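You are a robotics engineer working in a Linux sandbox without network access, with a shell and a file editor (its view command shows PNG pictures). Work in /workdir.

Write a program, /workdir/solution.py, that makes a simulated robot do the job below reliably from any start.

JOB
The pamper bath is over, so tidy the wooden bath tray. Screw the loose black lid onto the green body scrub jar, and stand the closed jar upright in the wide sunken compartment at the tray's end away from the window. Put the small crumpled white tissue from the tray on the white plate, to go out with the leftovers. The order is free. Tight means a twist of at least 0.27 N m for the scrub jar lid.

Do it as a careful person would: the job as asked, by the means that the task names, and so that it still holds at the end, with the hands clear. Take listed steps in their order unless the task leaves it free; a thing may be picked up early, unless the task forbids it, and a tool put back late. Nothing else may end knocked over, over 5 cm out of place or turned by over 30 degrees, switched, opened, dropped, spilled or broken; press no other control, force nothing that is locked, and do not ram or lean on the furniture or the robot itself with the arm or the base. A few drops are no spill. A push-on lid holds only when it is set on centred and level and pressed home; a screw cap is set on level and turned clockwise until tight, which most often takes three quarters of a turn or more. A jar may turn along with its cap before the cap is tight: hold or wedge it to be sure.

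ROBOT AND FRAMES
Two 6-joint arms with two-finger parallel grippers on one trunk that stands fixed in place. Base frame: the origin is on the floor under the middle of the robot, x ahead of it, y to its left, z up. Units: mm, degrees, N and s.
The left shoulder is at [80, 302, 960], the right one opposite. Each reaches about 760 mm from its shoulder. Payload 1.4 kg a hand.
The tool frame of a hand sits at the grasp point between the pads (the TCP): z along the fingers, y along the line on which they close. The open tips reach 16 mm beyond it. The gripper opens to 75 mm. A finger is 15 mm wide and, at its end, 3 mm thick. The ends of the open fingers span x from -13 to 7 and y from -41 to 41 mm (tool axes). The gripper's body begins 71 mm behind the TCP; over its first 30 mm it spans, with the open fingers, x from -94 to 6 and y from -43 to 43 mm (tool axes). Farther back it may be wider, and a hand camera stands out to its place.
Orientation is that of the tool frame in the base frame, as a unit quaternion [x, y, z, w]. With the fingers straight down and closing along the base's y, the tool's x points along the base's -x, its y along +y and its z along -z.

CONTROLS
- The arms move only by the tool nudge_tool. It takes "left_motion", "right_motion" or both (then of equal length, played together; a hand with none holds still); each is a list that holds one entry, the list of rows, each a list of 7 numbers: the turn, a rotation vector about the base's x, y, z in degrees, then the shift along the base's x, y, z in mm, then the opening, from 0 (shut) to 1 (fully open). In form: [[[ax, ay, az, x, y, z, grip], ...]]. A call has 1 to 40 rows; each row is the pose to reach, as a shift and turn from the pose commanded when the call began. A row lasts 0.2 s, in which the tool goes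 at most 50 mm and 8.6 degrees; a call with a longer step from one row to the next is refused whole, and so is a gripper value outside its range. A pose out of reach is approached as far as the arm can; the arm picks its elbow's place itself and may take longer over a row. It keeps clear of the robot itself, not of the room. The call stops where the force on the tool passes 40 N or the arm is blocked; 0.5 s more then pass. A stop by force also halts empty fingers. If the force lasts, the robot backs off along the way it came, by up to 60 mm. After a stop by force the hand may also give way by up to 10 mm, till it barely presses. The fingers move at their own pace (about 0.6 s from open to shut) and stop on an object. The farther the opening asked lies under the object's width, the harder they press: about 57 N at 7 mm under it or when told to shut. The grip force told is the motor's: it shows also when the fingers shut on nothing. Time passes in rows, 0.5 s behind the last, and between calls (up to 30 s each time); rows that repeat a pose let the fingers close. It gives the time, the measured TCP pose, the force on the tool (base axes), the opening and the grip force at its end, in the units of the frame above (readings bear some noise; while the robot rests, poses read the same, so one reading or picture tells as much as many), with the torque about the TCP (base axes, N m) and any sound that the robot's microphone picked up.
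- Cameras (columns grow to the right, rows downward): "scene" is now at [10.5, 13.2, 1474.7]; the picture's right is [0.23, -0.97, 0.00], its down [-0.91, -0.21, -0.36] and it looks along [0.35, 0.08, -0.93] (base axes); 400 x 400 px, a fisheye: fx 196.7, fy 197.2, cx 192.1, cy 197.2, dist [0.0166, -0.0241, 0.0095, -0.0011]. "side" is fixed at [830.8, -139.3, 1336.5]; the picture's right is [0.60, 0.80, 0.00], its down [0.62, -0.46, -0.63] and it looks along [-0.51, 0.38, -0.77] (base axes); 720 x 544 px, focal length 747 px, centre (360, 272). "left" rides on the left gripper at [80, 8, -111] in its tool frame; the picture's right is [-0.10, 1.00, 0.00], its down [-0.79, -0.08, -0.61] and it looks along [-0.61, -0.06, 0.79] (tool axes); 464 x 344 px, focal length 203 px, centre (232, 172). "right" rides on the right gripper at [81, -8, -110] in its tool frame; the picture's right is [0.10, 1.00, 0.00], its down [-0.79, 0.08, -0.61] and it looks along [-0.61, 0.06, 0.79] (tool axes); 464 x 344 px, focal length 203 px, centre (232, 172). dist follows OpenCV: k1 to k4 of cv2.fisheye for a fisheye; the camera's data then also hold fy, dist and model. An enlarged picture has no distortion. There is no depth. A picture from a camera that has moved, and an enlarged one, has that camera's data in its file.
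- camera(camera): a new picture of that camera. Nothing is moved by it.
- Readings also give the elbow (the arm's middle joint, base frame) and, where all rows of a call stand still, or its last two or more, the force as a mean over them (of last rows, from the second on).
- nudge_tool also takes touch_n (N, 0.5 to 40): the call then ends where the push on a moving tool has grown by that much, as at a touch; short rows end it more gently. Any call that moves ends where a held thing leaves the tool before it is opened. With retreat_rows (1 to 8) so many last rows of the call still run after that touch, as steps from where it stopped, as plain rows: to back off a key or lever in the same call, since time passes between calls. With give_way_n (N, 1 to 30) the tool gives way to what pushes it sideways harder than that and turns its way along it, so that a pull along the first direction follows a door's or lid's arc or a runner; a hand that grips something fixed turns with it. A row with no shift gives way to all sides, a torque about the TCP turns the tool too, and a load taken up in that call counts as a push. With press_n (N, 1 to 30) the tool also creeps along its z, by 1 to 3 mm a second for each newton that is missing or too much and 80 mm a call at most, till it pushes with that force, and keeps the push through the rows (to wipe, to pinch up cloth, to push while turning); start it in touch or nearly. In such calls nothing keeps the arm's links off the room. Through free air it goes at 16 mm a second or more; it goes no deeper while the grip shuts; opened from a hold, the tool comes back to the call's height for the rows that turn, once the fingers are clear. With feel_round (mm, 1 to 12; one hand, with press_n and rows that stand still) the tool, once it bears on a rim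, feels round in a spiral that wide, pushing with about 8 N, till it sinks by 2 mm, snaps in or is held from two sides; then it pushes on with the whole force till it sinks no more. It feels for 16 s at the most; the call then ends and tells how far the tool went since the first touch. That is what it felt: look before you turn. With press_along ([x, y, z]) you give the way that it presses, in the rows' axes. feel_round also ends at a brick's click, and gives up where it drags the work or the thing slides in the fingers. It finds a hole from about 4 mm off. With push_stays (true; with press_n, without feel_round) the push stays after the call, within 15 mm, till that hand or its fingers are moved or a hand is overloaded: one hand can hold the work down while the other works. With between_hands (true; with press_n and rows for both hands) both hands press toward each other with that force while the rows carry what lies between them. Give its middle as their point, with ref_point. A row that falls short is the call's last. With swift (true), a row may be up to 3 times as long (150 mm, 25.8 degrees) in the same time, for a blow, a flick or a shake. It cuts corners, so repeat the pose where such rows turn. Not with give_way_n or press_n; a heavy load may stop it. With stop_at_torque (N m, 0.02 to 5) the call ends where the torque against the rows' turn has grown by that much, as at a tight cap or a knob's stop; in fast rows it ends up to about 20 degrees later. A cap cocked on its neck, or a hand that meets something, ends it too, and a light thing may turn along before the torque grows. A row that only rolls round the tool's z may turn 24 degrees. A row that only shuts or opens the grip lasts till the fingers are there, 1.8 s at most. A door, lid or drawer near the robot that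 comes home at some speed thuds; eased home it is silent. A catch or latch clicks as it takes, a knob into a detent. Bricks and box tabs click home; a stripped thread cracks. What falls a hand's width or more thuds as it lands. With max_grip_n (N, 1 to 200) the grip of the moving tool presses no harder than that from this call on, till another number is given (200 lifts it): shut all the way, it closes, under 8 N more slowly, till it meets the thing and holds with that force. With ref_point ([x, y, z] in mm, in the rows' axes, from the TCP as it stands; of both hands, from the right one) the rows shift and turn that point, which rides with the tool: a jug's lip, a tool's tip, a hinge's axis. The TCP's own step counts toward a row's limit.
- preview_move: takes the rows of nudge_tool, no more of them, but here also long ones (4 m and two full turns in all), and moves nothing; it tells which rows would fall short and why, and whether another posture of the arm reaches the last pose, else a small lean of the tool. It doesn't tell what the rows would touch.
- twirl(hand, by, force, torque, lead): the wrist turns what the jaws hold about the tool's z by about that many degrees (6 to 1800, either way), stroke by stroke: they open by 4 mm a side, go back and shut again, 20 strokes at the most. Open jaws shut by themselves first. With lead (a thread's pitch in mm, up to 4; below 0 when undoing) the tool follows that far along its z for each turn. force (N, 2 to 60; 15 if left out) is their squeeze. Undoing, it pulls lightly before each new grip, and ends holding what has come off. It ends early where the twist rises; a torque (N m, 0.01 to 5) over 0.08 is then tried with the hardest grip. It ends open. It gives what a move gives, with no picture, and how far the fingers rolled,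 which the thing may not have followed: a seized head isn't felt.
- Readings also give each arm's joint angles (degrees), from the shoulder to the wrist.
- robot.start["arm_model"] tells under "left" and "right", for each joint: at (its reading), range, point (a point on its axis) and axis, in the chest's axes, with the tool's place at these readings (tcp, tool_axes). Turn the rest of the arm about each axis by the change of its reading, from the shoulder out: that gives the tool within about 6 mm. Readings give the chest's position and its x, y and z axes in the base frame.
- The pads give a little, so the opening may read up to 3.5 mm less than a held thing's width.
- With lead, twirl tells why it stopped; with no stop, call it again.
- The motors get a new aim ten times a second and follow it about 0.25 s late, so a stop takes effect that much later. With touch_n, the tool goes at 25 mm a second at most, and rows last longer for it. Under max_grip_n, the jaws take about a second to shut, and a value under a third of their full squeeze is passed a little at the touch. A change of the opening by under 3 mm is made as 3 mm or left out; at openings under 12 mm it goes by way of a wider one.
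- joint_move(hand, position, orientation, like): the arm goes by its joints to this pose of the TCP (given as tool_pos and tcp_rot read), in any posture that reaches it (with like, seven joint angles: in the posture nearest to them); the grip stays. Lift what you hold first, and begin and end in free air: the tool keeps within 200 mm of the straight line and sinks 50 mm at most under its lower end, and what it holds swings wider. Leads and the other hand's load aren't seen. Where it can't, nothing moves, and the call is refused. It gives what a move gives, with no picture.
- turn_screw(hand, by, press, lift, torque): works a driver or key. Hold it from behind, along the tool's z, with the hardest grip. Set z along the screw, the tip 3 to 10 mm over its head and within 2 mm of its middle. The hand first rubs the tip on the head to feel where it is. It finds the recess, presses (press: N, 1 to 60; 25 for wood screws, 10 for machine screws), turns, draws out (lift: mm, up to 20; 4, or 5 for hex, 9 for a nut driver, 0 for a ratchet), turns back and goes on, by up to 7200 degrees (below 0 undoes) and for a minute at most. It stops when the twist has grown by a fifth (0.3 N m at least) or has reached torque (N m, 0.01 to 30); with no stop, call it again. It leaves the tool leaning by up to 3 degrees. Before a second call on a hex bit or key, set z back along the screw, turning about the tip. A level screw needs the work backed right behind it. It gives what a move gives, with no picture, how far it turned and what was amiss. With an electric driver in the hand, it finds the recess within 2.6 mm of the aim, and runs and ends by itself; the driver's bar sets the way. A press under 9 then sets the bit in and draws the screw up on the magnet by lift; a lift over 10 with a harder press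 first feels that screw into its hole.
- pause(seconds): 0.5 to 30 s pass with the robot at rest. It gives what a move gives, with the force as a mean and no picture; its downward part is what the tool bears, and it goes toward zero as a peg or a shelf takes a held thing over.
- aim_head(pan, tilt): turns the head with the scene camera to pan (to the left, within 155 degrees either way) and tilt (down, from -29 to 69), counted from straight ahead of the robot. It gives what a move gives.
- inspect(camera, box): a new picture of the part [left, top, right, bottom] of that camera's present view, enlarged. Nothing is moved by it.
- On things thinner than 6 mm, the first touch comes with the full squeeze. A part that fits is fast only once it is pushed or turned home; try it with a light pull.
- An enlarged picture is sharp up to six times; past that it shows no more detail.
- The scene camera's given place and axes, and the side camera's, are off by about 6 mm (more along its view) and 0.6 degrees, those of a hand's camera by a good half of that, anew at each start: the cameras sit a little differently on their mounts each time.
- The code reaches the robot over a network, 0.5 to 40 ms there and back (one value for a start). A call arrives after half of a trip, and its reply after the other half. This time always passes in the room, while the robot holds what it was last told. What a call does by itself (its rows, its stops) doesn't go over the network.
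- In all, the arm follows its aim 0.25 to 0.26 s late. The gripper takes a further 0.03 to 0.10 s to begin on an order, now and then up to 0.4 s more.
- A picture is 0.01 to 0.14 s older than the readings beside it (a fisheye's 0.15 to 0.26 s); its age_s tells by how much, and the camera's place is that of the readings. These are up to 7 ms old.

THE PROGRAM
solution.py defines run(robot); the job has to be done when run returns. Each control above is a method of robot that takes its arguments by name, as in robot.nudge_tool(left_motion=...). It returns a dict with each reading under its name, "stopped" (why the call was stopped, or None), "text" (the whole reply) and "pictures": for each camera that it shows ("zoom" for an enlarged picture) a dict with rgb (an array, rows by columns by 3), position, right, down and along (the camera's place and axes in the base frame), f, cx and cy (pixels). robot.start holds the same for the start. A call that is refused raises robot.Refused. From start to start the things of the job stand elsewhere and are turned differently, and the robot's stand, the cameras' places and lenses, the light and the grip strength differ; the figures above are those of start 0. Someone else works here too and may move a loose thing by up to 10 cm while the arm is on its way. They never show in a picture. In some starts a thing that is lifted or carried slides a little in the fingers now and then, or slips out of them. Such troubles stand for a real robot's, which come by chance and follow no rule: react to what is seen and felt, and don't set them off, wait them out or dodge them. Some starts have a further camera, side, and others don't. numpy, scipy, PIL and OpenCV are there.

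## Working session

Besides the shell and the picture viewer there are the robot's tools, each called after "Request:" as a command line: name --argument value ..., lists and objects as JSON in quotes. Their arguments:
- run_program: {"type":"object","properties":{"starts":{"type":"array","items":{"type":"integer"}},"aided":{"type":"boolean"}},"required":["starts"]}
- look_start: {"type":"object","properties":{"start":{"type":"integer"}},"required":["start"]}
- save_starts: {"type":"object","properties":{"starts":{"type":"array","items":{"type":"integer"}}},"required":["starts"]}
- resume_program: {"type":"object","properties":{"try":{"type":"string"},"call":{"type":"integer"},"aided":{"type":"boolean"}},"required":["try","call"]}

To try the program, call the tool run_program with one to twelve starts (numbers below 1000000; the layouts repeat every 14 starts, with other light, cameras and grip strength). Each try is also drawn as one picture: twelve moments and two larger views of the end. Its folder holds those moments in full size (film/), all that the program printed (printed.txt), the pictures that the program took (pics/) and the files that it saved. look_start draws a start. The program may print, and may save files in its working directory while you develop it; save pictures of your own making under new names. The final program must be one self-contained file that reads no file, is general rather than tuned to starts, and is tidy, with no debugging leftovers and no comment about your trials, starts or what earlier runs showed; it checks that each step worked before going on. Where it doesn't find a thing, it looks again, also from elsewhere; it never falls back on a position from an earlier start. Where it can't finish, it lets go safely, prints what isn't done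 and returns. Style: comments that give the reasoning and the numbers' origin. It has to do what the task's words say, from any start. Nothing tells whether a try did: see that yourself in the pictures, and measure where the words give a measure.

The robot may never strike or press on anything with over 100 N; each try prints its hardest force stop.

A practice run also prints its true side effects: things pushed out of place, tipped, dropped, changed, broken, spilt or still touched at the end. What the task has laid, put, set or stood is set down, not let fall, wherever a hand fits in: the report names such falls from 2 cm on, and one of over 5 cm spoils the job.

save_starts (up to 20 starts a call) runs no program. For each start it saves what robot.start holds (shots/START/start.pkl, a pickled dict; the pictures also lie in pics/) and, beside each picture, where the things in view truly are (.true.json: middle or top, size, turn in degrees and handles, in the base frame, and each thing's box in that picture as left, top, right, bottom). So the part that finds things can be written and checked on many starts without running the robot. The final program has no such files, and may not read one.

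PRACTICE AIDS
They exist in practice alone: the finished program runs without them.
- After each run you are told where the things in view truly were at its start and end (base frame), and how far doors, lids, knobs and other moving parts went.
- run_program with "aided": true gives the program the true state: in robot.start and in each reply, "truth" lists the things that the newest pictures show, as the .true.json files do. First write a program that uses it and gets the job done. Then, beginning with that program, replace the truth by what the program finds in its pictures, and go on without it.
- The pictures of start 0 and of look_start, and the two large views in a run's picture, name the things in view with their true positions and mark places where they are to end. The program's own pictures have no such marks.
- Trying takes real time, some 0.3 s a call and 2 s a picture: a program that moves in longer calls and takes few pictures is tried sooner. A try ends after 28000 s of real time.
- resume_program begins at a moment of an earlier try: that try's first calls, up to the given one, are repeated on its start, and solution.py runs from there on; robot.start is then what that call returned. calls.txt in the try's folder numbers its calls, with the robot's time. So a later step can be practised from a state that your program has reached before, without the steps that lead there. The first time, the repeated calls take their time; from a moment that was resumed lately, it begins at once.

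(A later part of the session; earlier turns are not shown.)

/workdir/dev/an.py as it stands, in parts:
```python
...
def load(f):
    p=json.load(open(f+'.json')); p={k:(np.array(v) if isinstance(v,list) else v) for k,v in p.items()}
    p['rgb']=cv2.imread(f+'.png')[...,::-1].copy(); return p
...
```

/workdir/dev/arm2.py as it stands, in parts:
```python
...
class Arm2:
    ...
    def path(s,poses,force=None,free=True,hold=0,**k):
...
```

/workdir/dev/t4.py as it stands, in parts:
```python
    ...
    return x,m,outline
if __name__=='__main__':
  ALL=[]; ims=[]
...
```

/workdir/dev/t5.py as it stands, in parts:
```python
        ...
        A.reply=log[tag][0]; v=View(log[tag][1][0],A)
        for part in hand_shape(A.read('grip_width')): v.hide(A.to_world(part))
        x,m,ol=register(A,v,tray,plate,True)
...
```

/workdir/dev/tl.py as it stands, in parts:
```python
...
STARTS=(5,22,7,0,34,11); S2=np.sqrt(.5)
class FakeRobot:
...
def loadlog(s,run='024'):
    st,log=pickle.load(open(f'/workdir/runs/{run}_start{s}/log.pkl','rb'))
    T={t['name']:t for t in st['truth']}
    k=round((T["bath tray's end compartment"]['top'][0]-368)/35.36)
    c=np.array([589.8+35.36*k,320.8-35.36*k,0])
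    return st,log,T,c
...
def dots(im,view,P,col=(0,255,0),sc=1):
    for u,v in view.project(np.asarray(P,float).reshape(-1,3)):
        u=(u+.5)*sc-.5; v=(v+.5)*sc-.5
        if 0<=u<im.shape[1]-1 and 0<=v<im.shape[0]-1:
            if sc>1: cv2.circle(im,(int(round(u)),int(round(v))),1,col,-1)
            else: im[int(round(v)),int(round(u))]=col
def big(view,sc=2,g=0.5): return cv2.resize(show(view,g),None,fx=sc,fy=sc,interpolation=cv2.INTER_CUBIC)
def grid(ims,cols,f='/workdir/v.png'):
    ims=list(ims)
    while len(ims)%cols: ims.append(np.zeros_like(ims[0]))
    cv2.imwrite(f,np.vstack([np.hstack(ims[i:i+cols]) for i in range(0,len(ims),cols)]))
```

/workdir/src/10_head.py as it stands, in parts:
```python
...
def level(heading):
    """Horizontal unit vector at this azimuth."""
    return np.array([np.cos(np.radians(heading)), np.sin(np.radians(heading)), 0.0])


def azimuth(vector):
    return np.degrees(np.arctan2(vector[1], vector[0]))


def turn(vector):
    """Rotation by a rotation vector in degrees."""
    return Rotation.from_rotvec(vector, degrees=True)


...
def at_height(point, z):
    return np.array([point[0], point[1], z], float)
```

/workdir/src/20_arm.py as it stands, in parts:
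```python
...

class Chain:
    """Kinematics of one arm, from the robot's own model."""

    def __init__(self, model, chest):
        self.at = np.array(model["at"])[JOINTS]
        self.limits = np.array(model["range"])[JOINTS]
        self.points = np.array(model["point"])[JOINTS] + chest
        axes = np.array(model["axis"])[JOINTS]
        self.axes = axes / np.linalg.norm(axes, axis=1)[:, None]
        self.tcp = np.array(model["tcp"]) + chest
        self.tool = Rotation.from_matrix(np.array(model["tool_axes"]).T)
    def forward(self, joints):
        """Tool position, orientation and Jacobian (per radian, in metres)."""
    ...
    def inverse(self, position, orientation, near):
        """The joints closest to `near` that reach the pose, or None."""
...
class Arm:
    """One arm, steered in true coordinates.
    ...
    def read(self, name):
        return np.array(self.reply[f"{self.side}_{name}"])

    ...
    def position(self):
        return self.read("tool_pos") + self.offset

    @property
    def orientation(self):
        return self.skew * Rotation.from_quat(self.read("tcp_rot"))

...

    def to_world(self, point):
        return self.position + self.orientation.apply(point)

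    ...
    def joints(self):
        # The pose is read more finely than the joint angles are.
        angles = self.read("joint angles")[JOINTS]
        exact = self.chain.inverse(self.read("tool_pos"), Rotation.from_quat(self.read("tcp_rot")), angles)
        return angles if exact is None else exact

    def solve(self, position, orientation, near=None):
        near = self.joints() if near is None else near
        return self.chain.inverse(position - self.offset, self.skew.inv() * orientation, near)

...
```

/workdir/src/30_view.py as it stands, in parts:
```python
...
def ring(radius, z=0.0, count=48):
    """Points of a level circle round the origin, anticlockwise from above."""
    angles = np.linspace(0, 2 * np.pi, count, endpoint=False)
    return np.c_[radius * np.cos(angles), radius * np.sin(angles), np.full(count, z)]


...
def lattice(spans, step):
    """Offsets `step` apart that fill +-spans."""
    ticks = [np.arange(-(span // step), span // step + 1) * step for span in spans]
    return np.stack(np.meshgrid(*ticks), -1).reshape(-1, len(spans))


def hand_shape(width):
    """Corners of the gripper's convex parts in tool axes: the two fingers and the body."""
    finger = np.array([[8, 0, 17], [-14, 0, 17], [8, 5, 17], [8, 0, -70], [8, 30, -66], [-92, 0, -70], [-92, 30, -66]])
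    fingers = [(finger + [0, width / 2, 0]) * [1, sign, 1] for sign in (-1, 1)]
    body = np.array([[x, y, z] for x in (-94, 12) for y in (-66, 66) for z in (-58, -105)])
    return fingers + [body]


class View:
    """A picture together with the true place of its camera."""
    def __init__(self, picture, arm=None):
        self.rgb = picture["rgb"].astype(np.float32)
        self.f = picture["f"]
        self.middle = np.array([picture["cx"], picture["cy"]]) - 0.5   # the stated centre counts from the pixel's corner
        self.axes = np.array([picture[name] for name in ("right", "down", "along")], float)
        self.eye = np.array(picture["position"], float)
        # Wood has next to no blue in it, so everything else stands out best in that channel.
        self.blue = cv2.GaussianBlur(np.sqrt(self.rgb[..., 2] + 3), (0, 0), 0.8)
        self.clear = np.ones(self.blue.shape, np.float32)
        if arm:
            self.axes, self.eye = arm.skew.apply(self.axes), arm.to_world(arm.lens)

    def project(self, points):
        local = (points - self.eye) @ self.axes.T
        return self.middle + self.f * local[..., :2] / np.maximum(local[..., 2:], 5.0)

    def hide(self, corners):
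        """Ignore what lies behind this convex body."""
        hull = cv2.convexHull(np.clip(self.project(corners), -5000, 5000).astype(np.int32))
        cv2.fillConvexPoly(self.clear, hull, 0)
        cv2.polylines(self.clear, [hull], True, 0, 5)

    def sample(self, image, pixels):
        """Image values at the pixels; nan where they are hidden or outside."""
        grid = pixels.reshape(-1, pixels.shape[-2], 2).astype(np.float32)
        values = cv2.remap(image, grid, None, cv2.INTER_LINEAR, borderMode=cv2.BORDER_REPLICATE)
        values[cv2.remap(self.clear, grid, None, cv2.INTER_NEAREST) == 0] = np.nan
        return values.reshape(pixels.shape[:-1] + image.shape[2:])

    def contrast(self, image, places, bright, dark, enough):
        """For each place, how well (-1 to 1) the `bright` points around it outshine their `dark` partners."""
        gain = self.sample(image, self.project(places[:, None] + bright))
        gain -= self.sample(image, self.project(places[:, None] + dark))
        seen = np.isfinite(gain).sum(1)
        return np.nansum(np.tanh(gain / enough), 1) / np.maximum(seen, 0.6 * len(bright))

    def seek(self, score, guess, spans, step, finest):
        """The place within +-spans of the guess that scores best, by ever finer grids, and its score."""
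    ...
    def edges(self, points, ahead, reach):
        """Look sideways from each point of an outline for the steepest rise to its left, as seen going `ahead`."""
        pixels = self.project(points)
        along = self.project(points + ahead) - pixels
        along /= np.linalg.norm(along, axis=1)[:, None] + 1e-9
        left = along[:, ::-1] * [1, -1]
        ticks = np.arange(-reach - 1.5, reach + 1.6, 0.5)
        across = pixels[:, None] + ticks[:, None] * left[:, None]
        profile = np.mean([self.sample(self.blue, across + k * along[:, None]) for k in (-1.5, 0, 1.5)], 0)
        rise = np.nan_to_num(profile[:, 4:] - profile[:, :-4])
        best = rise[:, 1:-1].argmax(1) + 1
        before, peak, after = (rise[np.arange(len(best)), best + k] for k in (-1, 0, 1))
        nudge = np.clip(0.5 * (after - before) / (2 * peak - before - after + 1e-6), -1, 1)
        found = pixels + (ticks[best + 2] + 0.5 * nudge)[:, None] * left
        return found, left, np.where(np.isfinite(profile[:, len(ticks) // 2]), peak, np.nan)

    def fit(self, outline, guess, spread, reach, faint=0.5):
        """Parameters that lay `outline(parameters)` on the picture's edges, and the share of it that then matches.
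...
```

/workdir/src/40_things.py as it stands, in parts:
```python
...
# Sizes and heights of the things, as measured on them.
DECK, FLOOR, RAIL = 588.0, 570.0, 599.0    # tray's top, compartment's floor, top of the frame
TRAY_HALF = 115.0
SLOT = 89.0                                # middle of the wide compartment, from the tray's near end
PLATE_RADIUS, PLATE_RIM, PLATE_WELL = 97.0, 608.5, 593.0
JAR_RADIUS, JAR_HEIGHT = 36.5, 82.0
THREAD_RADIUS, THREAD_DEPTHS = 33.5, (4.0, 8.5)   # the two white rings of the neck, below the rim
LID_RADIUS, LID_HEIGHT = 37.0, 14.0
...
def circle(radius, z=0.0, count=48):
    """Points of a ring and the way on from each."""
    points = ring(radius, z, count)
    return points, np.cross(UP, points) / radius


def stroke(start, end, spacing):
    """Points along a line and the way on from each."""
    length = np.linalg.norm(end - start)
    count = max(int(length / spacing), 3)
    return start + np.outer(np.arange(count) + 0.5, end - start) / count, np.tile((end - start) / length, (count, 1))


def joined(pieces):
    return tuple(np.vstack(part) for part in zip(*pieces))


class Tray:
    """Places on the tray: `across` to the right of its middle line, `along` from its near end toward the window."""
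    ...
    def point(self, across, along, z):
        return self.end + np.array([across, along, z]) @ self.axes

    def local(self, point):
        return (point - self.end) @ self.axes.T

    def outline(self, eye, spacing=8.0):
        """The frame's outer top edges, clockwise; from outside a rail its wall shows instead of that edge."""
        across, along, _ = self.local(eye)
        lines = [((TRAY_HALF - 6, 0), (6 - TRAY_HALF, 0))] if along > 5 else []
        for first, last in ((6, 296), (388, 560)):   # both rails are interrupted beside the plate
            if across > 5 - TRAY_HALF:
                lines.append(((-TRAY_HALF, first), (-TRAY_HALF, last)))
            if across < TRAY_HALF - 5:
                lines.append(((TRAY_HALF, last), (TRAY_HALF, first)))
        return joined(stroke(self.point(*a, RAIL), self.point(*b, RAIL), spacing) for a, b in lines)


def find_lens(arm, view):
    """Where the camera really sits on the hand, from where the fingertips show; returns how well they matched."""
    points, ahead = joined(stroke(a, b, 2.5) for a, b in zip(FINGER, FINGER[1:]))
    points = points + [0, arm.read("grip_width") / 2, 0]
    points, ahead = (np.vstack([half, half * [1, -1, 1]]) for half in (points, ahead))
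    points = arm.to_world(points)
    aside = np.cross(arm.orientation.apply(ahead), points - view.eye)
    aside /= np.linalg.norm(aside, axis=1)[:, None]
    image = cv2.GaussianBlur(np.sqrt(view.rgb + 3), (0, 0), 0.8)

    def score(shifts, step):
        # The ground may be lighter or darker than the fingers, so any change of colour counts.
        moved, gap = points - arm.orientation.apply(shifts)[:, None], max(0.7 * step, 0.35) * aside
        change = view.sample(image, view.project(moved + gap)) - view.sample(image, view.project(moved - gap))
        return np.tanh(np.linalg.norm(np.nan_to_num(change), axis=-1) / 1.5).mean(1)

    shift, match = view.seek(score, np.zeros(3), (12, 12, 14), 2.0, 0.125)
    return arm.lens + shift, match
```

```bash
cd /workdir/dev; cat > t6.py <<'E'
from tl import *
from scipy.sparse import lil_matrix
REG=pickle.load(open('reg.pkl','rb')); LG={s:loadlog(s) for s in STARTS}
names='ul1 zl1 ur1 zr1 ul2 zl2 ur2 zr2 ve ze pr pz px py bias'.split()
g0=np.array([-115,599,115,599,-115,599,115,599,0,599,97,608.5,0,0,0.])
def model(g,tray,plate,eye):
    a,l,_=tray.local(eye); L=[]
    if l>5: L.append(((109,g[8],g[9]),(-109,g[8],g[9]),27))
    for (f,e),i in(((6,296),0),((388,560),4)):
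        if a>-110: L.append(((g[i],f,g[i+1]),(g[i],e,g[i+1]),30))
        if a<110: L.append(((g[i+2],e,g[i+3]),(g[i+2],f,g[i+3]),30))
    out=[]
    for p,q,n in L:
        p,q=tray.point(*p),tray.point(*q); out.append((p+np.outer(np.arange(n)+.5,q-p)/n,np.tile((q-p)/np.linalg.norm(q-p),(n,1))))
    r=circle(g[10],0,64); out.append((r[0]+at_height(plate,g[11])+[g[12],g[13],0],r[1]))
    return joined(out)
V=[]
for s,tag,x,m,lens in REG:
    st,log,T,c=LG[s]; A=Arm(FakeRobot(st),'left'); A.lens=lens; A.reply=log[tag][0]
    if tag=='touch': x=[r[2] for r in REG if r[0]==s and r[1]=='comp'][0]
    vs=[View(p,A) for p in log[tag][1]]
    for v in vs:
        for part in hand_shape(A.read('grip_width')): v.hide(A.to_world(part))
    J=A.chain.forward(A.joints())[2]
    V.append(dict(s=s,tag=tag,x=x[:6].copy(),vs=vs,tcp=A.position,tip=A.to_world([5.3,0,16]),tray=Tray(c-402*level(45),45),plate=c+[-17,-48,0],J=np.vstack([J[3:],J[:3]*1000*np.pi/180])))
def ol(d,g,x):
    P,T=model(g,d['tray'],d['plate'],d['vs'][0].eye); b=turn(-x[:3]); return d['tcp']+b.apply(P-d['tcp']-x[3:6]),b.apply(T)
g=g0.copy(); dq=np.zeros((len(STARTS),6)); n=len(g)
for reach in (6,3,2):
    for d in V:
        rr=reach*(2 if d['tag']=='touch' else 1)
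        d['E']=[v.edges(*ol(d,g,d['x']),rr) for v in d['vs']]
    def res(z):
        g=z[:n]; dq=z[n:n+36].reshape(-1,6); o=[]
        for i,d in enumerate(V):
            x=z[n+36+6*i:][:6]; P=ol(d,g,x)[0]; r=[]
            for v,(f,l,st) in zip(d['vs'],d['E']):
                m=(((v.project(P)-f)*l).sum(1)-g[14])[st>.5]/.4; r.append(.6*np.sign(m)*np.sqrt(np.log1p(m*m)))
            w=.3 if d['tag']=='touch' else 1
            e=w*(x-d['J']@dq[STARTS.index(d['s'])])/[1,1,1,3,3,3]; r.append(np.sign(e)*np.sqrt(3*np.log1p(e*e/3)))
            if d['tag']=='touch': r.append([((d['tcp']+turn(x[:3]).apply(d['tip']-d['tcp'])+x[3:])[2]-570)/1])
            o.append(np.concatenate(r))
        res.sizes=[len(a) for a in o]
        return np.concatenate(o+[(g-g0)/[3,3,3,3,3,3,3,3,1,3,.5,1,1,1,.5],dq.ravel()/3])
    z=np.r_[g,dq.ravel(),np.concatenate([d['x'] for d in V])]; N=len(res(z)); S=lil_matrix((N,len(z))); a=0
    for i,(d,k) in enumerate(zip(V,res.sizes)):
        S[a:a+k,:n]=1; j=n+6*STARTS.index(d['s']); S[a:a+k,j:j+6]=1; S[a:a+k,n+36+6*i:n+42+6*i]=1; a+=k
    for j in range(n+36): S[a+j,j]=1
    r=least_squares(res,z,jac_sparsity=S,max_nfev=25,x_scale='jac'); g=r.x[:n]; dq=r.x[n:n+36].reshape(-1,6)
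    for i,d in enumerate(V): d['x']=r.x[n+36+6*i:][:6]
    print(dict(zip(names,g.round(1).tolist())),round(r.cost))
print(dq)
for d in V:
    print(d['s'],d['tag'],d['x'],'res',d['x']-d['J']@dq[STARTS.index(d['s'])],(d['tcp']+turn(d['x'][:3]).apply(d['tip']-d['tcp'])+d['x'][3:])[2].round(1) if d['tag']=='touch' else '')
pickle.dump([(d['s'],d['tag'],d['x'],d['J']) for d in V],open('ba.pkl','wb'))
E
time python3 t6.py
```

```text
{'ul1': -117.0, 'zl1': 595.0, 'ur1': 118.3, 'zr1': 595.6, 'ul2': -117.0, 'zl2': 594.0, 'ur2': 116.5, 'zr2': 595.9, 've': -0.2, 'ze': 600.9, 'pr': 96.8, 'pz': 607.9, 'px': -0.3, 'py': -0.9, 'bias': 0.5} 508
{'ul1': -116.9, 'zl1': 595.5, 'ur1': 118.1, 'zr1': 596.2, 'ul2': -117.0, 'zl2': 594.3, 'ur2': 116.5, 'zr2': 596.3, 've': -0.3, 'ze': 601.0, 'pr': 96.8, 'pz': 608.2, 'px': -0.3, 'py': -0.9, 'bias': 0.5} 386
{'ul1': -116.9, 'zl1': 595.4, 'ur1': 118.1, 'zr1': 596.0, 'ul2': -117.0, 'zl2': 594.2, 'ur2': 116.3, 'zr2': 596.2, 've': -0.3, 'ze': 600.8, 'pr': 96.8, 'pz': 608.1, 'px': -0.3, 'py': -0.9, 'bias': 0.5} 349
[[-0.5 -0.1 -0.4  0.7 -1.  -0.4]
 [ 0.2  0.1 -0.9  1.1  0.3 -1.3]
 [-0.9  1.8 -3.9  5.5  0.5  1.3]
 [ 1.1 -2.7  3.5 -3.8  2.   2.3]
 [-0.4 -4.1  6.7 -6.9 -2.4  2.4]
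 [-0.8  1.4 -3.2  4.4 -0.2  1.6]]
5 over [-1.1  0.7  0.3  2.4  3.2  2.2] res [-0.3  0.1  0.1  2.4  1.5 -0.5] 
5 tip [-1.1  0.5 -0.2  1.4 -0.4  2.8] res [-0.2  0.2 -0.2  0.9 -1.8  0.5] 
5 jar [-0.6  0.9  0.   0.3  1.5  4.2] res [ 0.2  0.4 -0.  -0.5  0.6  2.1] 
5 comp [-0.3  0.4  0.4 -0.3  2.5  1.5] res [ 0.4 -0.3  0.3 -1.2  1.3 -1. ] 
5 comp2 [-0.7  0.3  0.4  1.   2.8  1.7] res [ 0.  -0.5  0.3  0.4  1.9 -0.7] 
5 lid [-0.9  0.5 -0.4 -0.1  2.   1.9] res [-0.3 -0.1 -0.3 -1.   0.2 -0.2] 
5 touch [ 0.5 -1.1  0.5 -2.1 -0.  -0.6] res [ 1.2 -1.7  0.5 -3.3 -1.3 -3.2] 570.2
5 tissue0 [-1.4  0.  -0.7  2.7 -0.6  3.6] res [-0.5  0.1 -0.6  2.6 -1.9  1.4] 
22 over [ 0.3  0.3 -1.2  3.7  0.9  3.3] res [-0.2  0.2  0.3  3.3  0.3 -0.2] 
22 tip [-0.1  0.3 -2.1  1.5  0.8  3.6] res [-0.6  0.1 -0.7  0.3  0.2  0.8] 
22 jar [ 0.4  0.6 -1.5  1.5 -1.2  4.2] res [-0.1  0.5 -0.1 -0.1 -1.3  1.4] 
22 comp [ 0.9 -0.2 -1.2  0.2  0.2  2. ] res [ 0.3 -0.2  0.3 -1.   0.2 -1. ] 
22 comp2 [ 1.  -0.4 -1.2 -0.3  2.1  2.6] res [ 0.5 -0.8  0.3 -0.2  2.6  0.1] 
22 lid [ 0.7 -0.3 -1.5 -0.3  1.3  2.4] res [ 0.  -0.5 -0.1 -0.3  1.1 -0.5] 
22 touch [ 2.5 -1.2 -1.5 -6.2  3.   0. ] res [ 1.9 -1.1 -0.  -7.5  3.2 -2.4] 570.4
22 tissue0 [-0.3  0.7 -1.9  3.7 -0.7  3.7] res [-0.7  0.3 -0.5  2.5 -1.8  0.9] 
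7 over [1.7 3.2 2.4 2.6 7.1 4. ] res [-0.1  0.2  0.3  4.  -0.  -1.3] 
7 tip [ 0.1  3.6  2.3 -0.3 -1.2  2.3] res [-0.3  0.2  0.1  2.3 -7.4  0.9] 
7 jar [1.4 3.9 2.1 0.1 6.2 4. ] res [ 0.   0.7 -0.   0.5  0.1  2.6] 
7 comp [2.7 2.5 2.2 1.  9.3 2.1] res [ 0.5 -0.1  0.1 -0.2  2.8  0.3] 
7 comp2 [ 2.5  2.3  2.2  1.9  9.4 -0.7] res [ 0.5 -0.1  0.1 -1.2  2.9 -0.6] 
7 lid [ 1.5  2.8  2.1  0.8  8.4 -1. ] res [-0.1  0.  -0.1  0.8  0.6 -0.9] 
7 touch [ 3.6  0.7  2.9 -0.2  8.  -1.7] res [ 1.5 -1.9  0.8 -0.5  0.6  0.2] 570.1
7 tissue0 [-2.2  3.9  1.9  2.7 -8.7  3.1] res [ -0.9   0.6  -0.3   8.  -13.2   1.1] 
0 over [ 0.4 -3.5  1.5  1.4 -3.4  4.6] res [-0.3 -0.1  0.3  1.3  0.4  1.5] 
0 tip [ 1.5 -2.9  1.4  1.1 -2.2  5.6] res [-0.1 -0.  -0.1 -0.3  1.3 -0.4] 
0 jar [ 0.8 -3.2  1.5  0.3 -2.3  7. ] res [-0.1  0.1  0.1  0.6  0.2  1.1] 
0 comp [-0.1 -4.2  1.5 -2.7 -6.9  4.8] res [ 0.1 -0.8  0.1 -2.3 -3.2 -0.8] 
0 comp2 [-0.1 -5.   1.4  0.1 -4.   6.3] res [-0.  -1.   0.3 -2.  -1.3  0. ] 
0 lid [-0.1 -4.4  1.5 -1.  -5.7  6.9] res [-0.1 -0.8  0.  -3.2 -0.  -0.7] 
0 touch [  1.8  -3.4   0.5 -29.3  17.4   2.2] res [  2.1  -0.   -1.  -32.   23.7  -7. ] 570.2
0 tissue0 [ 2.3 -1.9  1.2  0.   3.4  5.8] res [-0.3 -0.1 -0.3 -1.2  6.2  0.5] 
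34 over [ -6.4  -6.1   3.    8.6 -10.1  15.4] res [-2.3 -3.4  0.2  1.8 -0.9 12.4] 
34 tip [-3.3 -4.4  2.5 -0.2 -2.8  5.9] res [-0.  -0.6  0.  -2.7  2.8  0.2] 
34 jar [-4.2 -3.2  2.8 -3.4 -4.9  5. ] res [-0.2 -0.3  0.1 -4.6  1.1 -0. ] 
34 comp [-4.6 -2.4  2.8 -6.9 -7.5  3.6] res [-0.  -0.5  0.2 -9.2  0.4 -1.8] 
34 comp2 [-5.  -3.5  3.3 -4.1 -6.9  6.3] res [-0.4 -0.8  0.4 -7.6 -0.7 -1.2] 
34 lid [-5.3 -3.3  1.8 -5.1 -6.7  9.5] res [-0.3 -0.6 -0.2 -9.9  0.9 -0.4] 
34 touch [ -4.3  -4.6   3.4 -10.7 -10.4   3.2] res [  0.4  -2.7   0.9 -20.2   2.5  -4.6] 570.1
34 tissue0 [-1.8 -5.3  2.1  3.3  4.8  7.8] res [-0.1 -0.7 -0.4  3.2 10.2  3.3] 
11 over [0.9 3.  2.6 1.8 6.4 3.7] res [-0.   0.6  0.2  4.3  0.9 -0.7] 
11 tip [-0.3  2.7  2.3 -1.4 -1.1  2. ] res [-0.1  0.1 -0.   1.  -5.3  0.2] 
11 jar [ 0.7  3.4  2.1 -1.4  3.7  3.6] res [ 0.   0.8 -0.2 -0.9 -0.1  1.9] 
11 comp [ 1.7  2.1  2.6 -0.2  7.8  2.6] res [ 0.5 -0.2  0.3  0.1  2.7  0.4] 
11 comp2 [1.7 1.7 2.5 2.9 8.8 1.5] res [ 0.5 -0.2  0.2  0.7  3.9  0.6] 
11 lid [ 0.5  2.2  2.1 -0.   5.6  0.5] res [-0.1 -0.1 -0.1  1.1 -0.5 -0.4] 
11 touch [ 2.5  0.9  2.8 -2.2  5.1 -0.4] res [ 1.4 -1.4  0.5 -1.3 -0.6 -0.3] 570.1
11 tissue0 [-2.1  3.   1.7  3.3 -5.3  1.2] res [-0.8  0.6 -0.6  6.6 -8.2 -0.7] 
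real	0m30.855s
user	0m30.577s
sys	0m0.372s
```

```bash
cd /workdir && python3 - <<'E'
s=open('src/20_arm.py').read()
s=s.replace('''        return self.read("tool_pos") + self.offset
''','''        return self.read("tool_pos") + self.misreading(self.orientation)
''')
s=s.replace('''    def to_world(self, point):''','''    def misreading(self, orientation):
        return self.offset + orientation.apply(WRIST_TO_TCP) - (self.skew.inv() * orientation).apply(WRIST_TO_TCP)

    def correct(self, rotation, shift):
        """Take note that the tool is truly turned and shifted by this much more than was thought."""
        position = self.position + shift
        self.skew = turn(rotation) * self.skew
        self.offset = self.offset + position - self.position

    def to_world(self, point):''')
s=s.replace("self.chain.inverse(position - self.offset, self.skew.inv() * orientation, near)","self.chain.inverse(position - self.misreading(orientation), self.skew.inv() * orientation, near)")
s=s.replace('''

class Chain:''','''WRIST_TO_TCP = np.array([45.0, 0.0, 200.0])       # in tool axes; an error of angle swings the TCP on this lever


class Chain:''',1)
open('src/20_arm.py','w').write(s)
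s=open('src/30_view.py').read()
s=s.replace('''        found = pixels + (ticks[best + 2] + 0.5 * nudge)[:, None] * left
''','''        # Light bleeds half a pixel into the dark side of an edge.
        found = pixels + (ticks[best + 2] + 0.5 * nudge + 0.5)[:, None] * left
''')
s=s.replace("""    finger = np.array([[8, 0, 17], [-14, 0, 17], [8, 5, 17], [8, 0, -70], [8, 30, -66], [-92, 0, -70], [-92, 30, -66]])""","""    finger = np.array([[7, 0, 16], [-10, 0, 11], [7, 3, 16], [7, 0, -70], [7, 26, -66], [-90, 0, -70], [-90, 26, -66]])""")
s=s.replace("for y in (-66, 66) for z in (-58, -105)","for y in (-60, 60) for z in (-64, -105)")
open('src/30_view.py','w').write(s)
s=open('src/40_things.py').read()
s=s.replace('''DECK, FLOOR, RAIL = 588.0, 570.0, 599.0    # tray's top, compartment's floor, top of the frame
TRAY_HALF = 115.0
''','''DECK, FLOOR = 588.0, 570.0                 # the tray's top and the compartment's floor
RAIL, END_BAR = 595.5, 600.5               # tops of the tray's frame
TRAY_HALF = 117.0
''').replace("97.0, 608.5, 593.0","96.8, 608.1, 593.0")
a=s.index("        lines = [((TRAY_HALF - 6, 0)"); b=s.index("def find_lens")
s=s[:a]+'''        lines = [((TRAY_HALF - 8, 0, END_BAR), (8 - TRAY_HALF, 0, END_BAR))] if along > 5 else []
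        for first, last in ((12, 296), (388, 560)):   # both rails are interrupted beside the plate
            if across > 5 - TRAY_HALF:
                lines.append(((-TRAY_HALF, first, RAIL), (-TRAY_HALF, last, RAIL)))
            if across < TRAY_HALF - 5:
                lines.append(((TRAY_HALF, last, RAIL), (TRAY_HALF, first, RAIL)))
        return joined(stroke(self.point(*a), self.point(*b), 8.0) for a, b in lines)


'''+s[b:]
s=s.replace("def outline(self, eye, spacing=8.0):","def outline(self, eye):")
s+='''

def find_tray(view):
    """The tray as the head sees it: a dark strip of known width whose one end points to the robot."""
    image = cv2.GaussianBlur(view.blue, (0, 0), 1.5)
    plan = np.array([(side, along) for side in (-1, 1) for along in range(25, 500, 40)]
                    + [(across, 0) for across in np.linspace(-0.8, 0.8, 12)], float)
    inside = np.c_[plan[:, 0] * (TRAY_HALF - 8), np.maximum(plan[:, 1], 8), np.zeros(len(plan))]
    outside = inside + np.where(plan[:, 1:] > 0, plan[:, :1] * [28, 0, 0], [0, -34, 0])
    middle, best = view.ground(np.array(view.blue.shape[::-1]) / 2, RAIL), (-1, None)
    for heading in range(-30, 121, 3):
        axes = Tray(middle, heading).axes
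        ends = middle + lattice((130, 200, 0), 10.0) @ axes - 330 * axes[1]
        scores = view.contrast(image, ends, outside @ axes, inside @ axes, 3.0)
        best = max(best, (scores.max(), Tray(ends[scores.argmax()], heading)), key=lambda pair: pair[0])
    rough = best[1]

    def moved(change):
        return Tray(rough.point(change[0], change[1], 0), rough.heading + change[2])

    # Seen from outside, a wall shows down to its lower edge.
    across, along, _ = rough.local(view.eye)
    left, right = (RAIL if side * across < TRAY_HALF else UNDERSIDE for side in (-1, 1))
    end = END_BAR if along > 0 else UNDERSIDE
    lines = [((TRAY_HALF, 0, end), (-TRAY_HALF, 0, end)), ((-TRAY_HALF, 10, left), (-TRAY_HALF, 296, left)),
             ((-TRAY_HALF, 390, left), (-TRAY_HALF, 560, left)), ((TRAY_HALF, 560, right), (TRAY_HALF, 10, right))]

    def outline(change):
        tray = moved(change)
        return joined(stroke(tray.point(*a), tray.point(*b), 9.3) for a, b in lines)

    change, match = view.fit(outline, np.zeros(3), np.array([20, 20, 3.0]), 8)
    return moved(change), match


def find_disc(view, guess, spans, radius, enough):
    """A level disc that is lighter than what lies round it: its middle and how clear it is."""
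    def score(places, step):
        gap = max(step, 1.5 * np.linalg.norm(guess - view.eye) / view.f)
        return view.contrast(view.blue, places, ring(radius - gap), ring(radius + gap), enough)

    return view.seek(score, guess, spans, 4.0, 0.25)


def find_plate(view, guess, span):
    return find_disc(view, at_height(guess, PLATE_RIM), (span, span, 0), PLATE_RADIUS, 4.0)


def find_lid(view, guess, span):
    """Middle of the loose lid's top. It is grey, and so both lighter in blue and less red than the wood."""
    tint = np.log((view.smooth[..., 2] + 6) / (view.smooth[..., 0] + 6))
    grey = np.where(view.smooth.mean(2) < 110, tint, -0.5)

    def score(places, step):
        gap = max(step, 1.5 * np.linalg.norm(guess - view.eye) / view.f)
        inner, outer = ring(LID_RADIUS - gap), ring(LID_RADIUS + gap)
        edge = view.contrast(view.blue, places, inner, outer, 1.0)
        return edge if step < 2 else (edge + view.contrast(grey, places, 0.7 * inner, 1.2 * outer, 0.25)) / 2

    return view.seek(score, at_height(guess, DECK + LID_HEIGHT), (span, span, 0), 4.0, 0.25)


def find_rim(view, guess, spans):
    """Middle of the open jar's mouth, by the two white thread rings that frame the darker scrub."""
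    rings = np.vstack([ring(THREAD_RADIUS, -depth) for depth in THREAD_DEPTHS])
    scrub = np.vstack([ring(THREAD_RADIUS - 9, -8)] * 2)

    def score(places, step):
        blur = 0.4 * step * view.f / np.linalg.norm(guess - view.eye)
        return view.contrast(cv2.GaussianBlur(view.blue, (0, 0), blur), places, rings, scrub, 6.0)

    return view.seek(score, guess, spans, 2.0, 0.25)
'''
s=s.replace("RAIL, END_BAR = 595.5, 600.5               # tops of the tray's frame","RAIL, END_BAR, UNDERSIDE = 595.5, 600.5, 568.0   # tops and lower edge of the tray's frame")
open('src/40_things.py','w').write(s)
s=open('src/30_view.py').read()
s=s.replace('''        self.clear =''','''        self.smooth = cv2.GaussianBlur(self.rgb, (0, 0), 1.2)
        self.clear =''',1)
s=s.replace('''    def hide(self''','''    def ground(self, pixel, z):
        """The point at height z that shows at this pixel."""
        ray = np.r_[(pixel - self.middle) / self.f, 1] @ self.axes
        return self.eye + ray * (z - self.eye[2]) / ray[2]

    def hide(self''',1)
open('src/30_view.py','w').write(s)
E
cat > dev/t7.py <<'E'
from tl import *
ims=[]
for s in STARTS:
    st,log,T,c=loadlog(s); true=Tray(c-402*level(45),45); v=View(log['wide']); t=time.time()
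    tray,m=find_tray(v); t1=time.time()-t
    pl,mp=find_plate(v,tray.point(0,350,0),150)
    rim,mr=find_rim(v,tray.point(0,220,670),(110,110,0))
    lid,ml=find_lid(v,tray.point(0,220,0),110)
    print(s,true.local(tray.end),round(tray.heading,1),f'{m:.2f} {t1:.1f} {time.time()-t:.1f}s','plate',tray.local(pl)-true.local(np.array(T['snack plate']['centre'])),f'{mp:.2f}','jar',tray.local(rim)-true.local(np.array(T['body scrub jar']['centre'])),f'{mr:.2f}','lid',tray.local(lid)-true.local(np.array(T['scrub jar lid']['centre'])),f'{ml:.2f}')
    im=big(v,2)
    for P in(tray.outline(tray.point(0,100,900))[0],pl+ring(97),rim+ring(34),lid+ring(37)): dots(im,v,P,sc=2)
    ims.append(im[150:750,150:750])
grid(ims,3)
E
cd dev; python3 t7.py
```

```text
5 [ 6.3 -9.9  0. ] 45.1 0.56 0.3 0.6s plate [-4.6 -0.3 10.1] 0.89 jar [122.8  26.4  41. ] 0.36 lid [-4.1 -0.8  7. ] 0.90
22 [11.2  4.7  0. ] 44.4 0.56 0.2 0.5s plate [-3.8 -1.2 10.1] 0.88 jar [102.2  14.   41. ] 0.38 lid [-4.  -1.4  7. ] 0.92
7 [-13.1   1.5   0. ] 45.4 0.92 0.2 0.5s plate [-1.9 -1.  10.1] 0.90 jar [ 0.2  1.5 41. ] 0.45 lid [-1.2 -0.9  7. ] 0.92
0 [-16.   -7.4   0. ] 44.5 0.60 0.2 0.4s plate [-2.5 -3.  10.1] 0.87 jar [ 1.3 -0.4 41. ] 0.47 lid [-0.7 -1.4  7. ] 0.89
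34 [-6.7 -0.7  0. ] 45.2 0.58 0.3 0.5s plate [-1.3  0.5 10.1] 0.87 jar [106.2  19.2  41. ] 0.37 lid [-0.1 -1.8  7. ] 0.90
11 [-0.1  3.7  0. ] 44.5 0.92 0.2 0.4s plate [-1.5  1.8 10.1] 0.91 jar [-1.6  2.3 41. ] 0.44 lid [-0.5  1.1  7. ] 0.93
```

View /workdir/v.png

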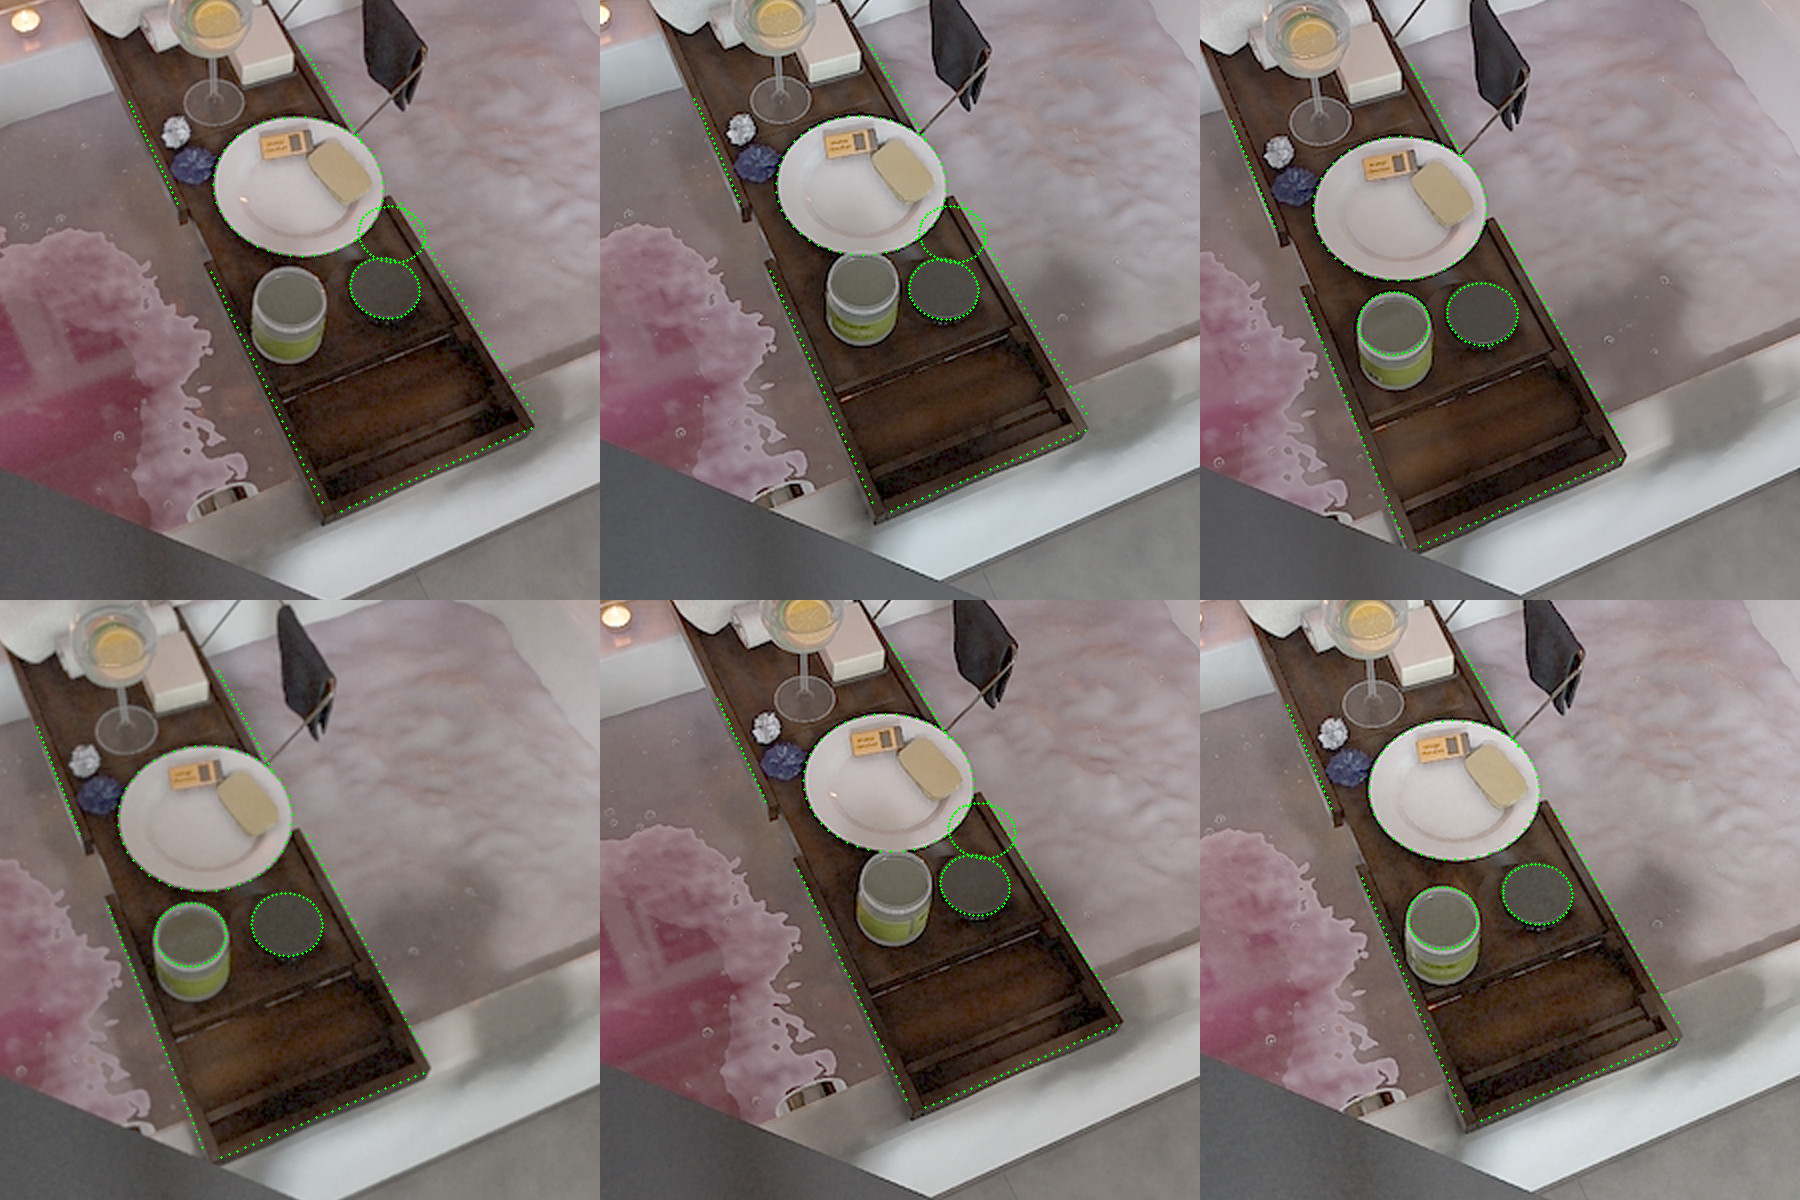

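```bash
cd /workdir && sed -i 's/600.5, 568.0/600.5, 560.0/' src/40_things.py && cd dev && cat > t8.py <<'E'
from tl import *
from scipy.optimize import minimize
BA={(s,t):x for s,t,x,J in pickle.load(open('ba.pkl','rb'))}; LENS={r[0]:r[4] for r in pickle.load(open('reg.pkl','rb'))}
def arm(s,tag,st,log):
    A=Arm(FakeRobot(st),'left'); A.lens=LENS[s]; A.reply=log[tag][0]; x=BA[s,tag]; A.correct(x[:3],x[3:]); return A
if __name__=='__main__':
  ims=[];D=[]
  for s in STARTS:
    st,log,T,c=loadlog(s); A=arm(s,'jar',st,log); v=View(log['jar'][1][1],A); j=at_height(T['body scrub jar']['centre'],670); D.append((v,j))
    p,m=find_rim(v,j,(10,10,6)); 
    A=arm(s,'lid',st,log); w=View(log['lid'][1][1],A); l=at_height(T['scrub jar lid']['centre'],602); q,n=find_lid(w,l,20); q3,n3=find_disc(w,l,(8,8,8),37,1.)
    print(s,p-j,round(m,2),'lid',q-l,round(n,2),q3-l,round(n3,2))
  def f(z):
    return -np.mean([np.nanmean(v.sample(v.blue,v.project((j+np.r_[z[3+2*i:5+2*i],0]+np.vstack([ring(z[0],-z[1]),ring(z[0],-z[2])]))[None]))) for i,(v,j) in enumerate(D)])
  for z0 in([33.5,4,8.5],[33.5,3,6],[34,5,9],[33,2,5]):
    r=minimize(f,np.r_[z0,np.zeros(12)],method='Powell',options=dict(direc=np.eye(15)*.3,xtol=.02)); print(r.x,r.fun)
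  for s in STARTS[:3]:
    st,log,T,c=loadlog(s); j=at_height(T['body scrub jar']['centre'],588)
    A=arm(s,'comp2',st,log); v=View(log['comp2'][1][0],A); az=azimuth(v.eye-j)
    a,z=np.meshgrid(np.radians(az+np.arange(-70,70,.4)),np.arange(90,-5,-.25))
    P=j+np.stack([36.5*np.cos(a),36.5*np.sin(a),z],-1); im=(255*(np.nan_to_num(v.sample(v.rgb,v.project(P)))/255)**.5).astype(np.uint8)[...,::-1].copy()
    for h in range(0,90,10): cv2.putText(im,f'-{h}',(150,int((90-h)*4)+3),0,.35,(0,0,255))
    ims.append(im)
  grid(ims,3)
E
python3 t8.py
```

```text
5 [-2.2  0.5  7.5] 0.63 lid [ 1.2 -2.5  0. ] 0.4 [-3.2 -2.5  6.5] 0.85
22 [-2.2  1.   7.5] 0.64 lid [ 0.2 -2.   0. ] 0.45 [-3.  -1.8  6.8] 0.89
7 [-1.8  1.   7.8] 0.76 lid [ 0.5 -1.8  0. ] 0.47 [-2.2 -1.5  6.2] 0.91
0 [-2.8  0.8  7.5] 0.74 lid [-0.5  0.   0. ] 0.43 [-3.2 -1.8  6.8] 0.86
34 [-2.5  0.5  7. ] 0.63 lid [ 0.5 -2.8  0. ] 0.4 [-4.5 -2.8  7.2] 0.87
11 [-2.2  1.   8. ] 0.73 lid [0.5 0.  0. ] 0.44 [-1.8 -1.8  6. ] 0.88
[33.7  2.4  2.4 -1.7  0.  -1.7  0.4 -1.3  0.3 -2.2  0.1 -2.2  0.1 -1.6  0.1] -10.97641
[34.2  4.5  4.5 -0.9 -0.9 -1.1 -0.5 -0.6 -0.6 -1.3 -0.8 -1.3 -0.9 -0.9 -0.7] -10.977524
[34.4  5.4  0.4 -0.6 -1.3 -0.8 -0.9 -0.4 -0.9 -0.9 -1.1 -0.8 -1.3 -0.5 -1.1] -11.131293
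[34.1  4.   4.  -1.1 -0.7 -1.3 -0.3 -0.8 -0.4 -1.5 -0.6 -1.5 -0.6 -1.  -0.5] -10.977577
```

View /workdir/v.png

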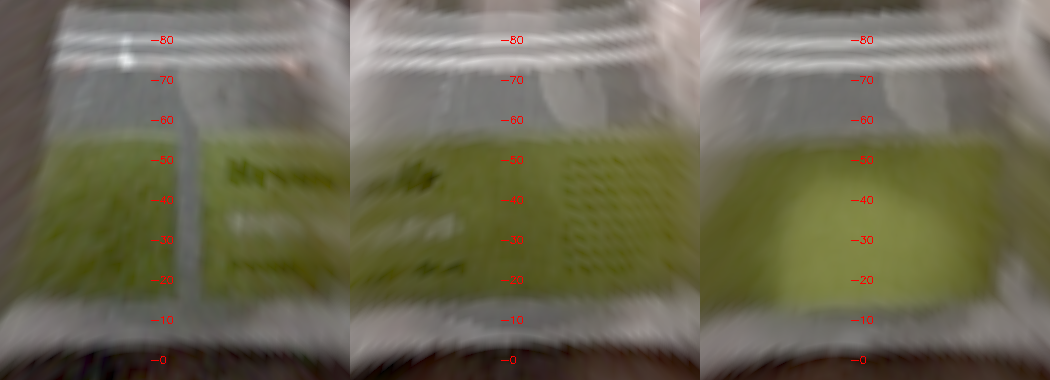

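```bash
cd /workdir/dev && python3 - <<'E'
s=open('t6.py').read()
s=s.replace("px py bias'","px py bias lr lz lx ly jr jz jx jy'").replace("g0=np.array([-115,599,115,599,-115,599,115,599,0,599,97,608.5,0,0,0.])","g0=np.array([-117,595.5,117,595.5,-117,595.5,117,595.5,0,600.5,97,608,0,0,.5,38,602,0,0,36,589,0,0])")
s=s.replace("def model(g,tray,plate,eye):","def model(g,tray,plate,eye,lid,jar,tag):")
s=s.replace("    return joined(out)","""    if tag in('over','comp','comp2','lid','touch'):
        r=circle(g[15],0,48); out.append((r[0]+at_height(lid,g[16])+[g[17],g[18],0],r[1]))
    if tag in('over','jar','comp2','tip','tissue0'):
        r=circle(g[19],0,96); k=r[0]@level(azimuth(eye-jar))/np.linalg.norm(r[0][0])>.5; out.append((r[0][k]+at_height(jar,g[20])+[g[21],g[22],0],r[1][k]))
    return joined(out)""")
s=s.replace("plate=c+[-17,-48,0],","plate=c+[-17,-48,0],lid=c+Tray([0,0],45).point(50,-204,0),jar=np.array(T['body scrub jar']['centre']),")
s=s.replace("d['vs'][0].eye)","d['vs'][0].eye,d['lid'],d['jar'],d['tag'])")
s=s.replace("[3,3,3,3,3,3,3,3,1,3,.5,1,1,1,.5]","[3,5,3,5,3,5,3,5,2,5,3,5,1,1,.5,3,.3,1,1,3,3,1,1]")
s=s.replace("    if tag=='touch': x=","    x=BA[s,tag]\n    if tag=='touch': x=").replace("REG=pickle","BA={(s,t):x for s,t,x,J in pickle.load(open('ba.pkl','rb'))}\nREG=pickle").replace("'ba.pkl','wb'","'ba2.pkl','wb'")
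s=s.replace("    print(d['s'],d['tag']","    if d['tag'] in('touch','lid'): print(d['s'],d['tag']").replace("print(dq)","print('mean',np.mean([d['x'] for d in V if d['tag']!='touch'],0))")
open('t9.py','w').write(s)
E
time python3 t9.py; python3 - <<'E'
import sys; sys.path.insert(0,'/workdir/dev')
from tl import *
for s in STARTS:
    st,log,T,c=loadlog(s); t=Tray(c,45); print([t.local(np.array(T[n]['centre'])) for n in('scrub jar lid','snack plate','crumpled tissue')])
E
```

```text
{'ul1': -117.2, 'zl1': 592.5, 'ur1': 118.0, 'zr1': 592.6, 'ul2': -117.4, 'zl2': 591.4, 'ur2': 116.0, 'zr2': 593.4, 've': -0.4, 'ze': 595.7, 'pr': 97.3, 'pz': 605.0, 'px': 0.3, 'py': -0.2, 'bias': -0.1, 'lr': 37.4, 'lz': 601.9, 'lx': -0.3, 'ly': -0.8, 'jr': 37.1, 'jz': 592.1, 'jx': -0.3, 'jy': -0.3} 932
{'ul1': -117.3, 'zl1': 592.4, 'ur1': 117.8, 'zr1': 592.8, 'ul2': -117.4, 'zl2': 591.3, 'ur2': 116.0, 'zr2': 593.2, 've': -0.6, 'ze': 595.5, 'pr': 97.4, 'pz': 604.9, 'px': 0.4, 'py': -0.1, 'bias': -0.2, 'lr': 37.5, 'lz': 601.8, 'lx': -0.4, 'ly': -0.7, 'jr': 37.3, 'jz': 592.5, 'jx': -0.3, 'jy': -0.4} 668
{'ul1': -117.3, 'zl1': 592.4, 'ur1': 117.8, 'zr1': 592.8, 'ul2': -117.4, 'zl2': 591.2, 'ur2': 116.2, 'zr2': 593.1, 've': -0.8, 'ze': 595.1, 'pr': 97.4, 'pz': 604.8, 'px': 0.4, 'py': -0.1, 'bias': -0.2, 'lr': 37.4, 'lz': 601.9, 'lx': -0.4, 'ly': -0.7, 'jr': 37.3, 'jz': 592.5, 'jx': -0.2, 'jy': -0.3} 588
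mean [-0.5 -0.2  1.2  0.5  1.4  1.1]
5 lid [-0.8  0.6 -0.4 -0.4  2.1 -1. ] res [-0.2 -0.1 -0.2 -1.4 -0.9 -0.4] 
5 touch [-0.3  0.6  0.1  1.2  4.3 -1. ] res [ 0.4 -0.1  0.1 -0.   1.7 -0.8] 569.9
22 lid [ 0.9 -0.2 -1.4  0.2  1.3 -0.7] res [ 0.2 -0.4 -0.2  0.   0.4 -0.7] 
22 touch [ 0.8  0.  -1.2  2.5  3.3  0.1] res [0.1 0.1 0.  1.7 2.4 0.3] 570.4
7 lid [ 1.5  2.9  2.1  0.5  8.7 -3.8] res [ 0.   0.  -0.1  0.5 -0.3 -1. ] 
7 touch [ 2.4  2.6  2.5  3.3 12.6 -1.5] res [ 0.4 -0.   0.4  3.4  3.7  2.9] 570.4
0 lid [ 0.1 -4.2  1.5 -0.6 -5.7  3.8] res [ 0.1 -0.7  0.  -3.2 -1.  -0.8] 
0 touch [ 0.  -4.   1.7 -0.6 -5.4  2.7] res [ 0.4 -0.7  0.3 -3.1 -0.3 -3.6] 570.7
34 lid [-5.2 -3.3  1.9 -4.7 -6.6  6. ] res [-0.1 -0.7 -0.  -9.2 -0.1 -0.8] 
34 touch [ -4.4  -2.5   2.5 -11.3  -2.4   3.4] res [  0.3  -0.7   0.1 -20.3   9.1  -1.3] 570.4
11 lid [ 0.6  2.3  2.1 -0.2  5.8 -2.2] res [-0.  -0.1 -0.2  0.7 -1.3 -0.4] 
11 touch [ 1.5  2.3  2.5  0.5  9.4 -0.8] res [0.4 0.  0.2 1.6 2.4 1.8] 569.7
[array([  49.9, -203.4,  595. ]), array([ 21.6, -46.4, 598. ]), array([-78.1,  84.4, 604. ])]
[array([  49.7, -204.1,  595. ]), array([ 21.4, -45.7, 598. ]), array([-78.3,  83.7, 604. ])]
[array([  50.2, -204.1,  595. ]), array([ 21.9, -45.7, 598. ]), array([-78.5,  84.4, 604. ])]
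[array([  50.2, -204.1,  595. ]), array([ 21.9, -45.7, 598. ]), array([-78.5,  84.4, 604. ])]
[array([  49.9, -203.4,  595. ]), array([ 21.6, -46.4, 598. ]), array([-78.1,  84.4, 604. ])]
[array([  49.7, -204.1,  595. ]), array([ 21.4, -45.7, 598. ]), array([-78.3,  83.7, 604. ])]
real	0m52.345s
user	0m51.734s
sys	0m0.655s
```

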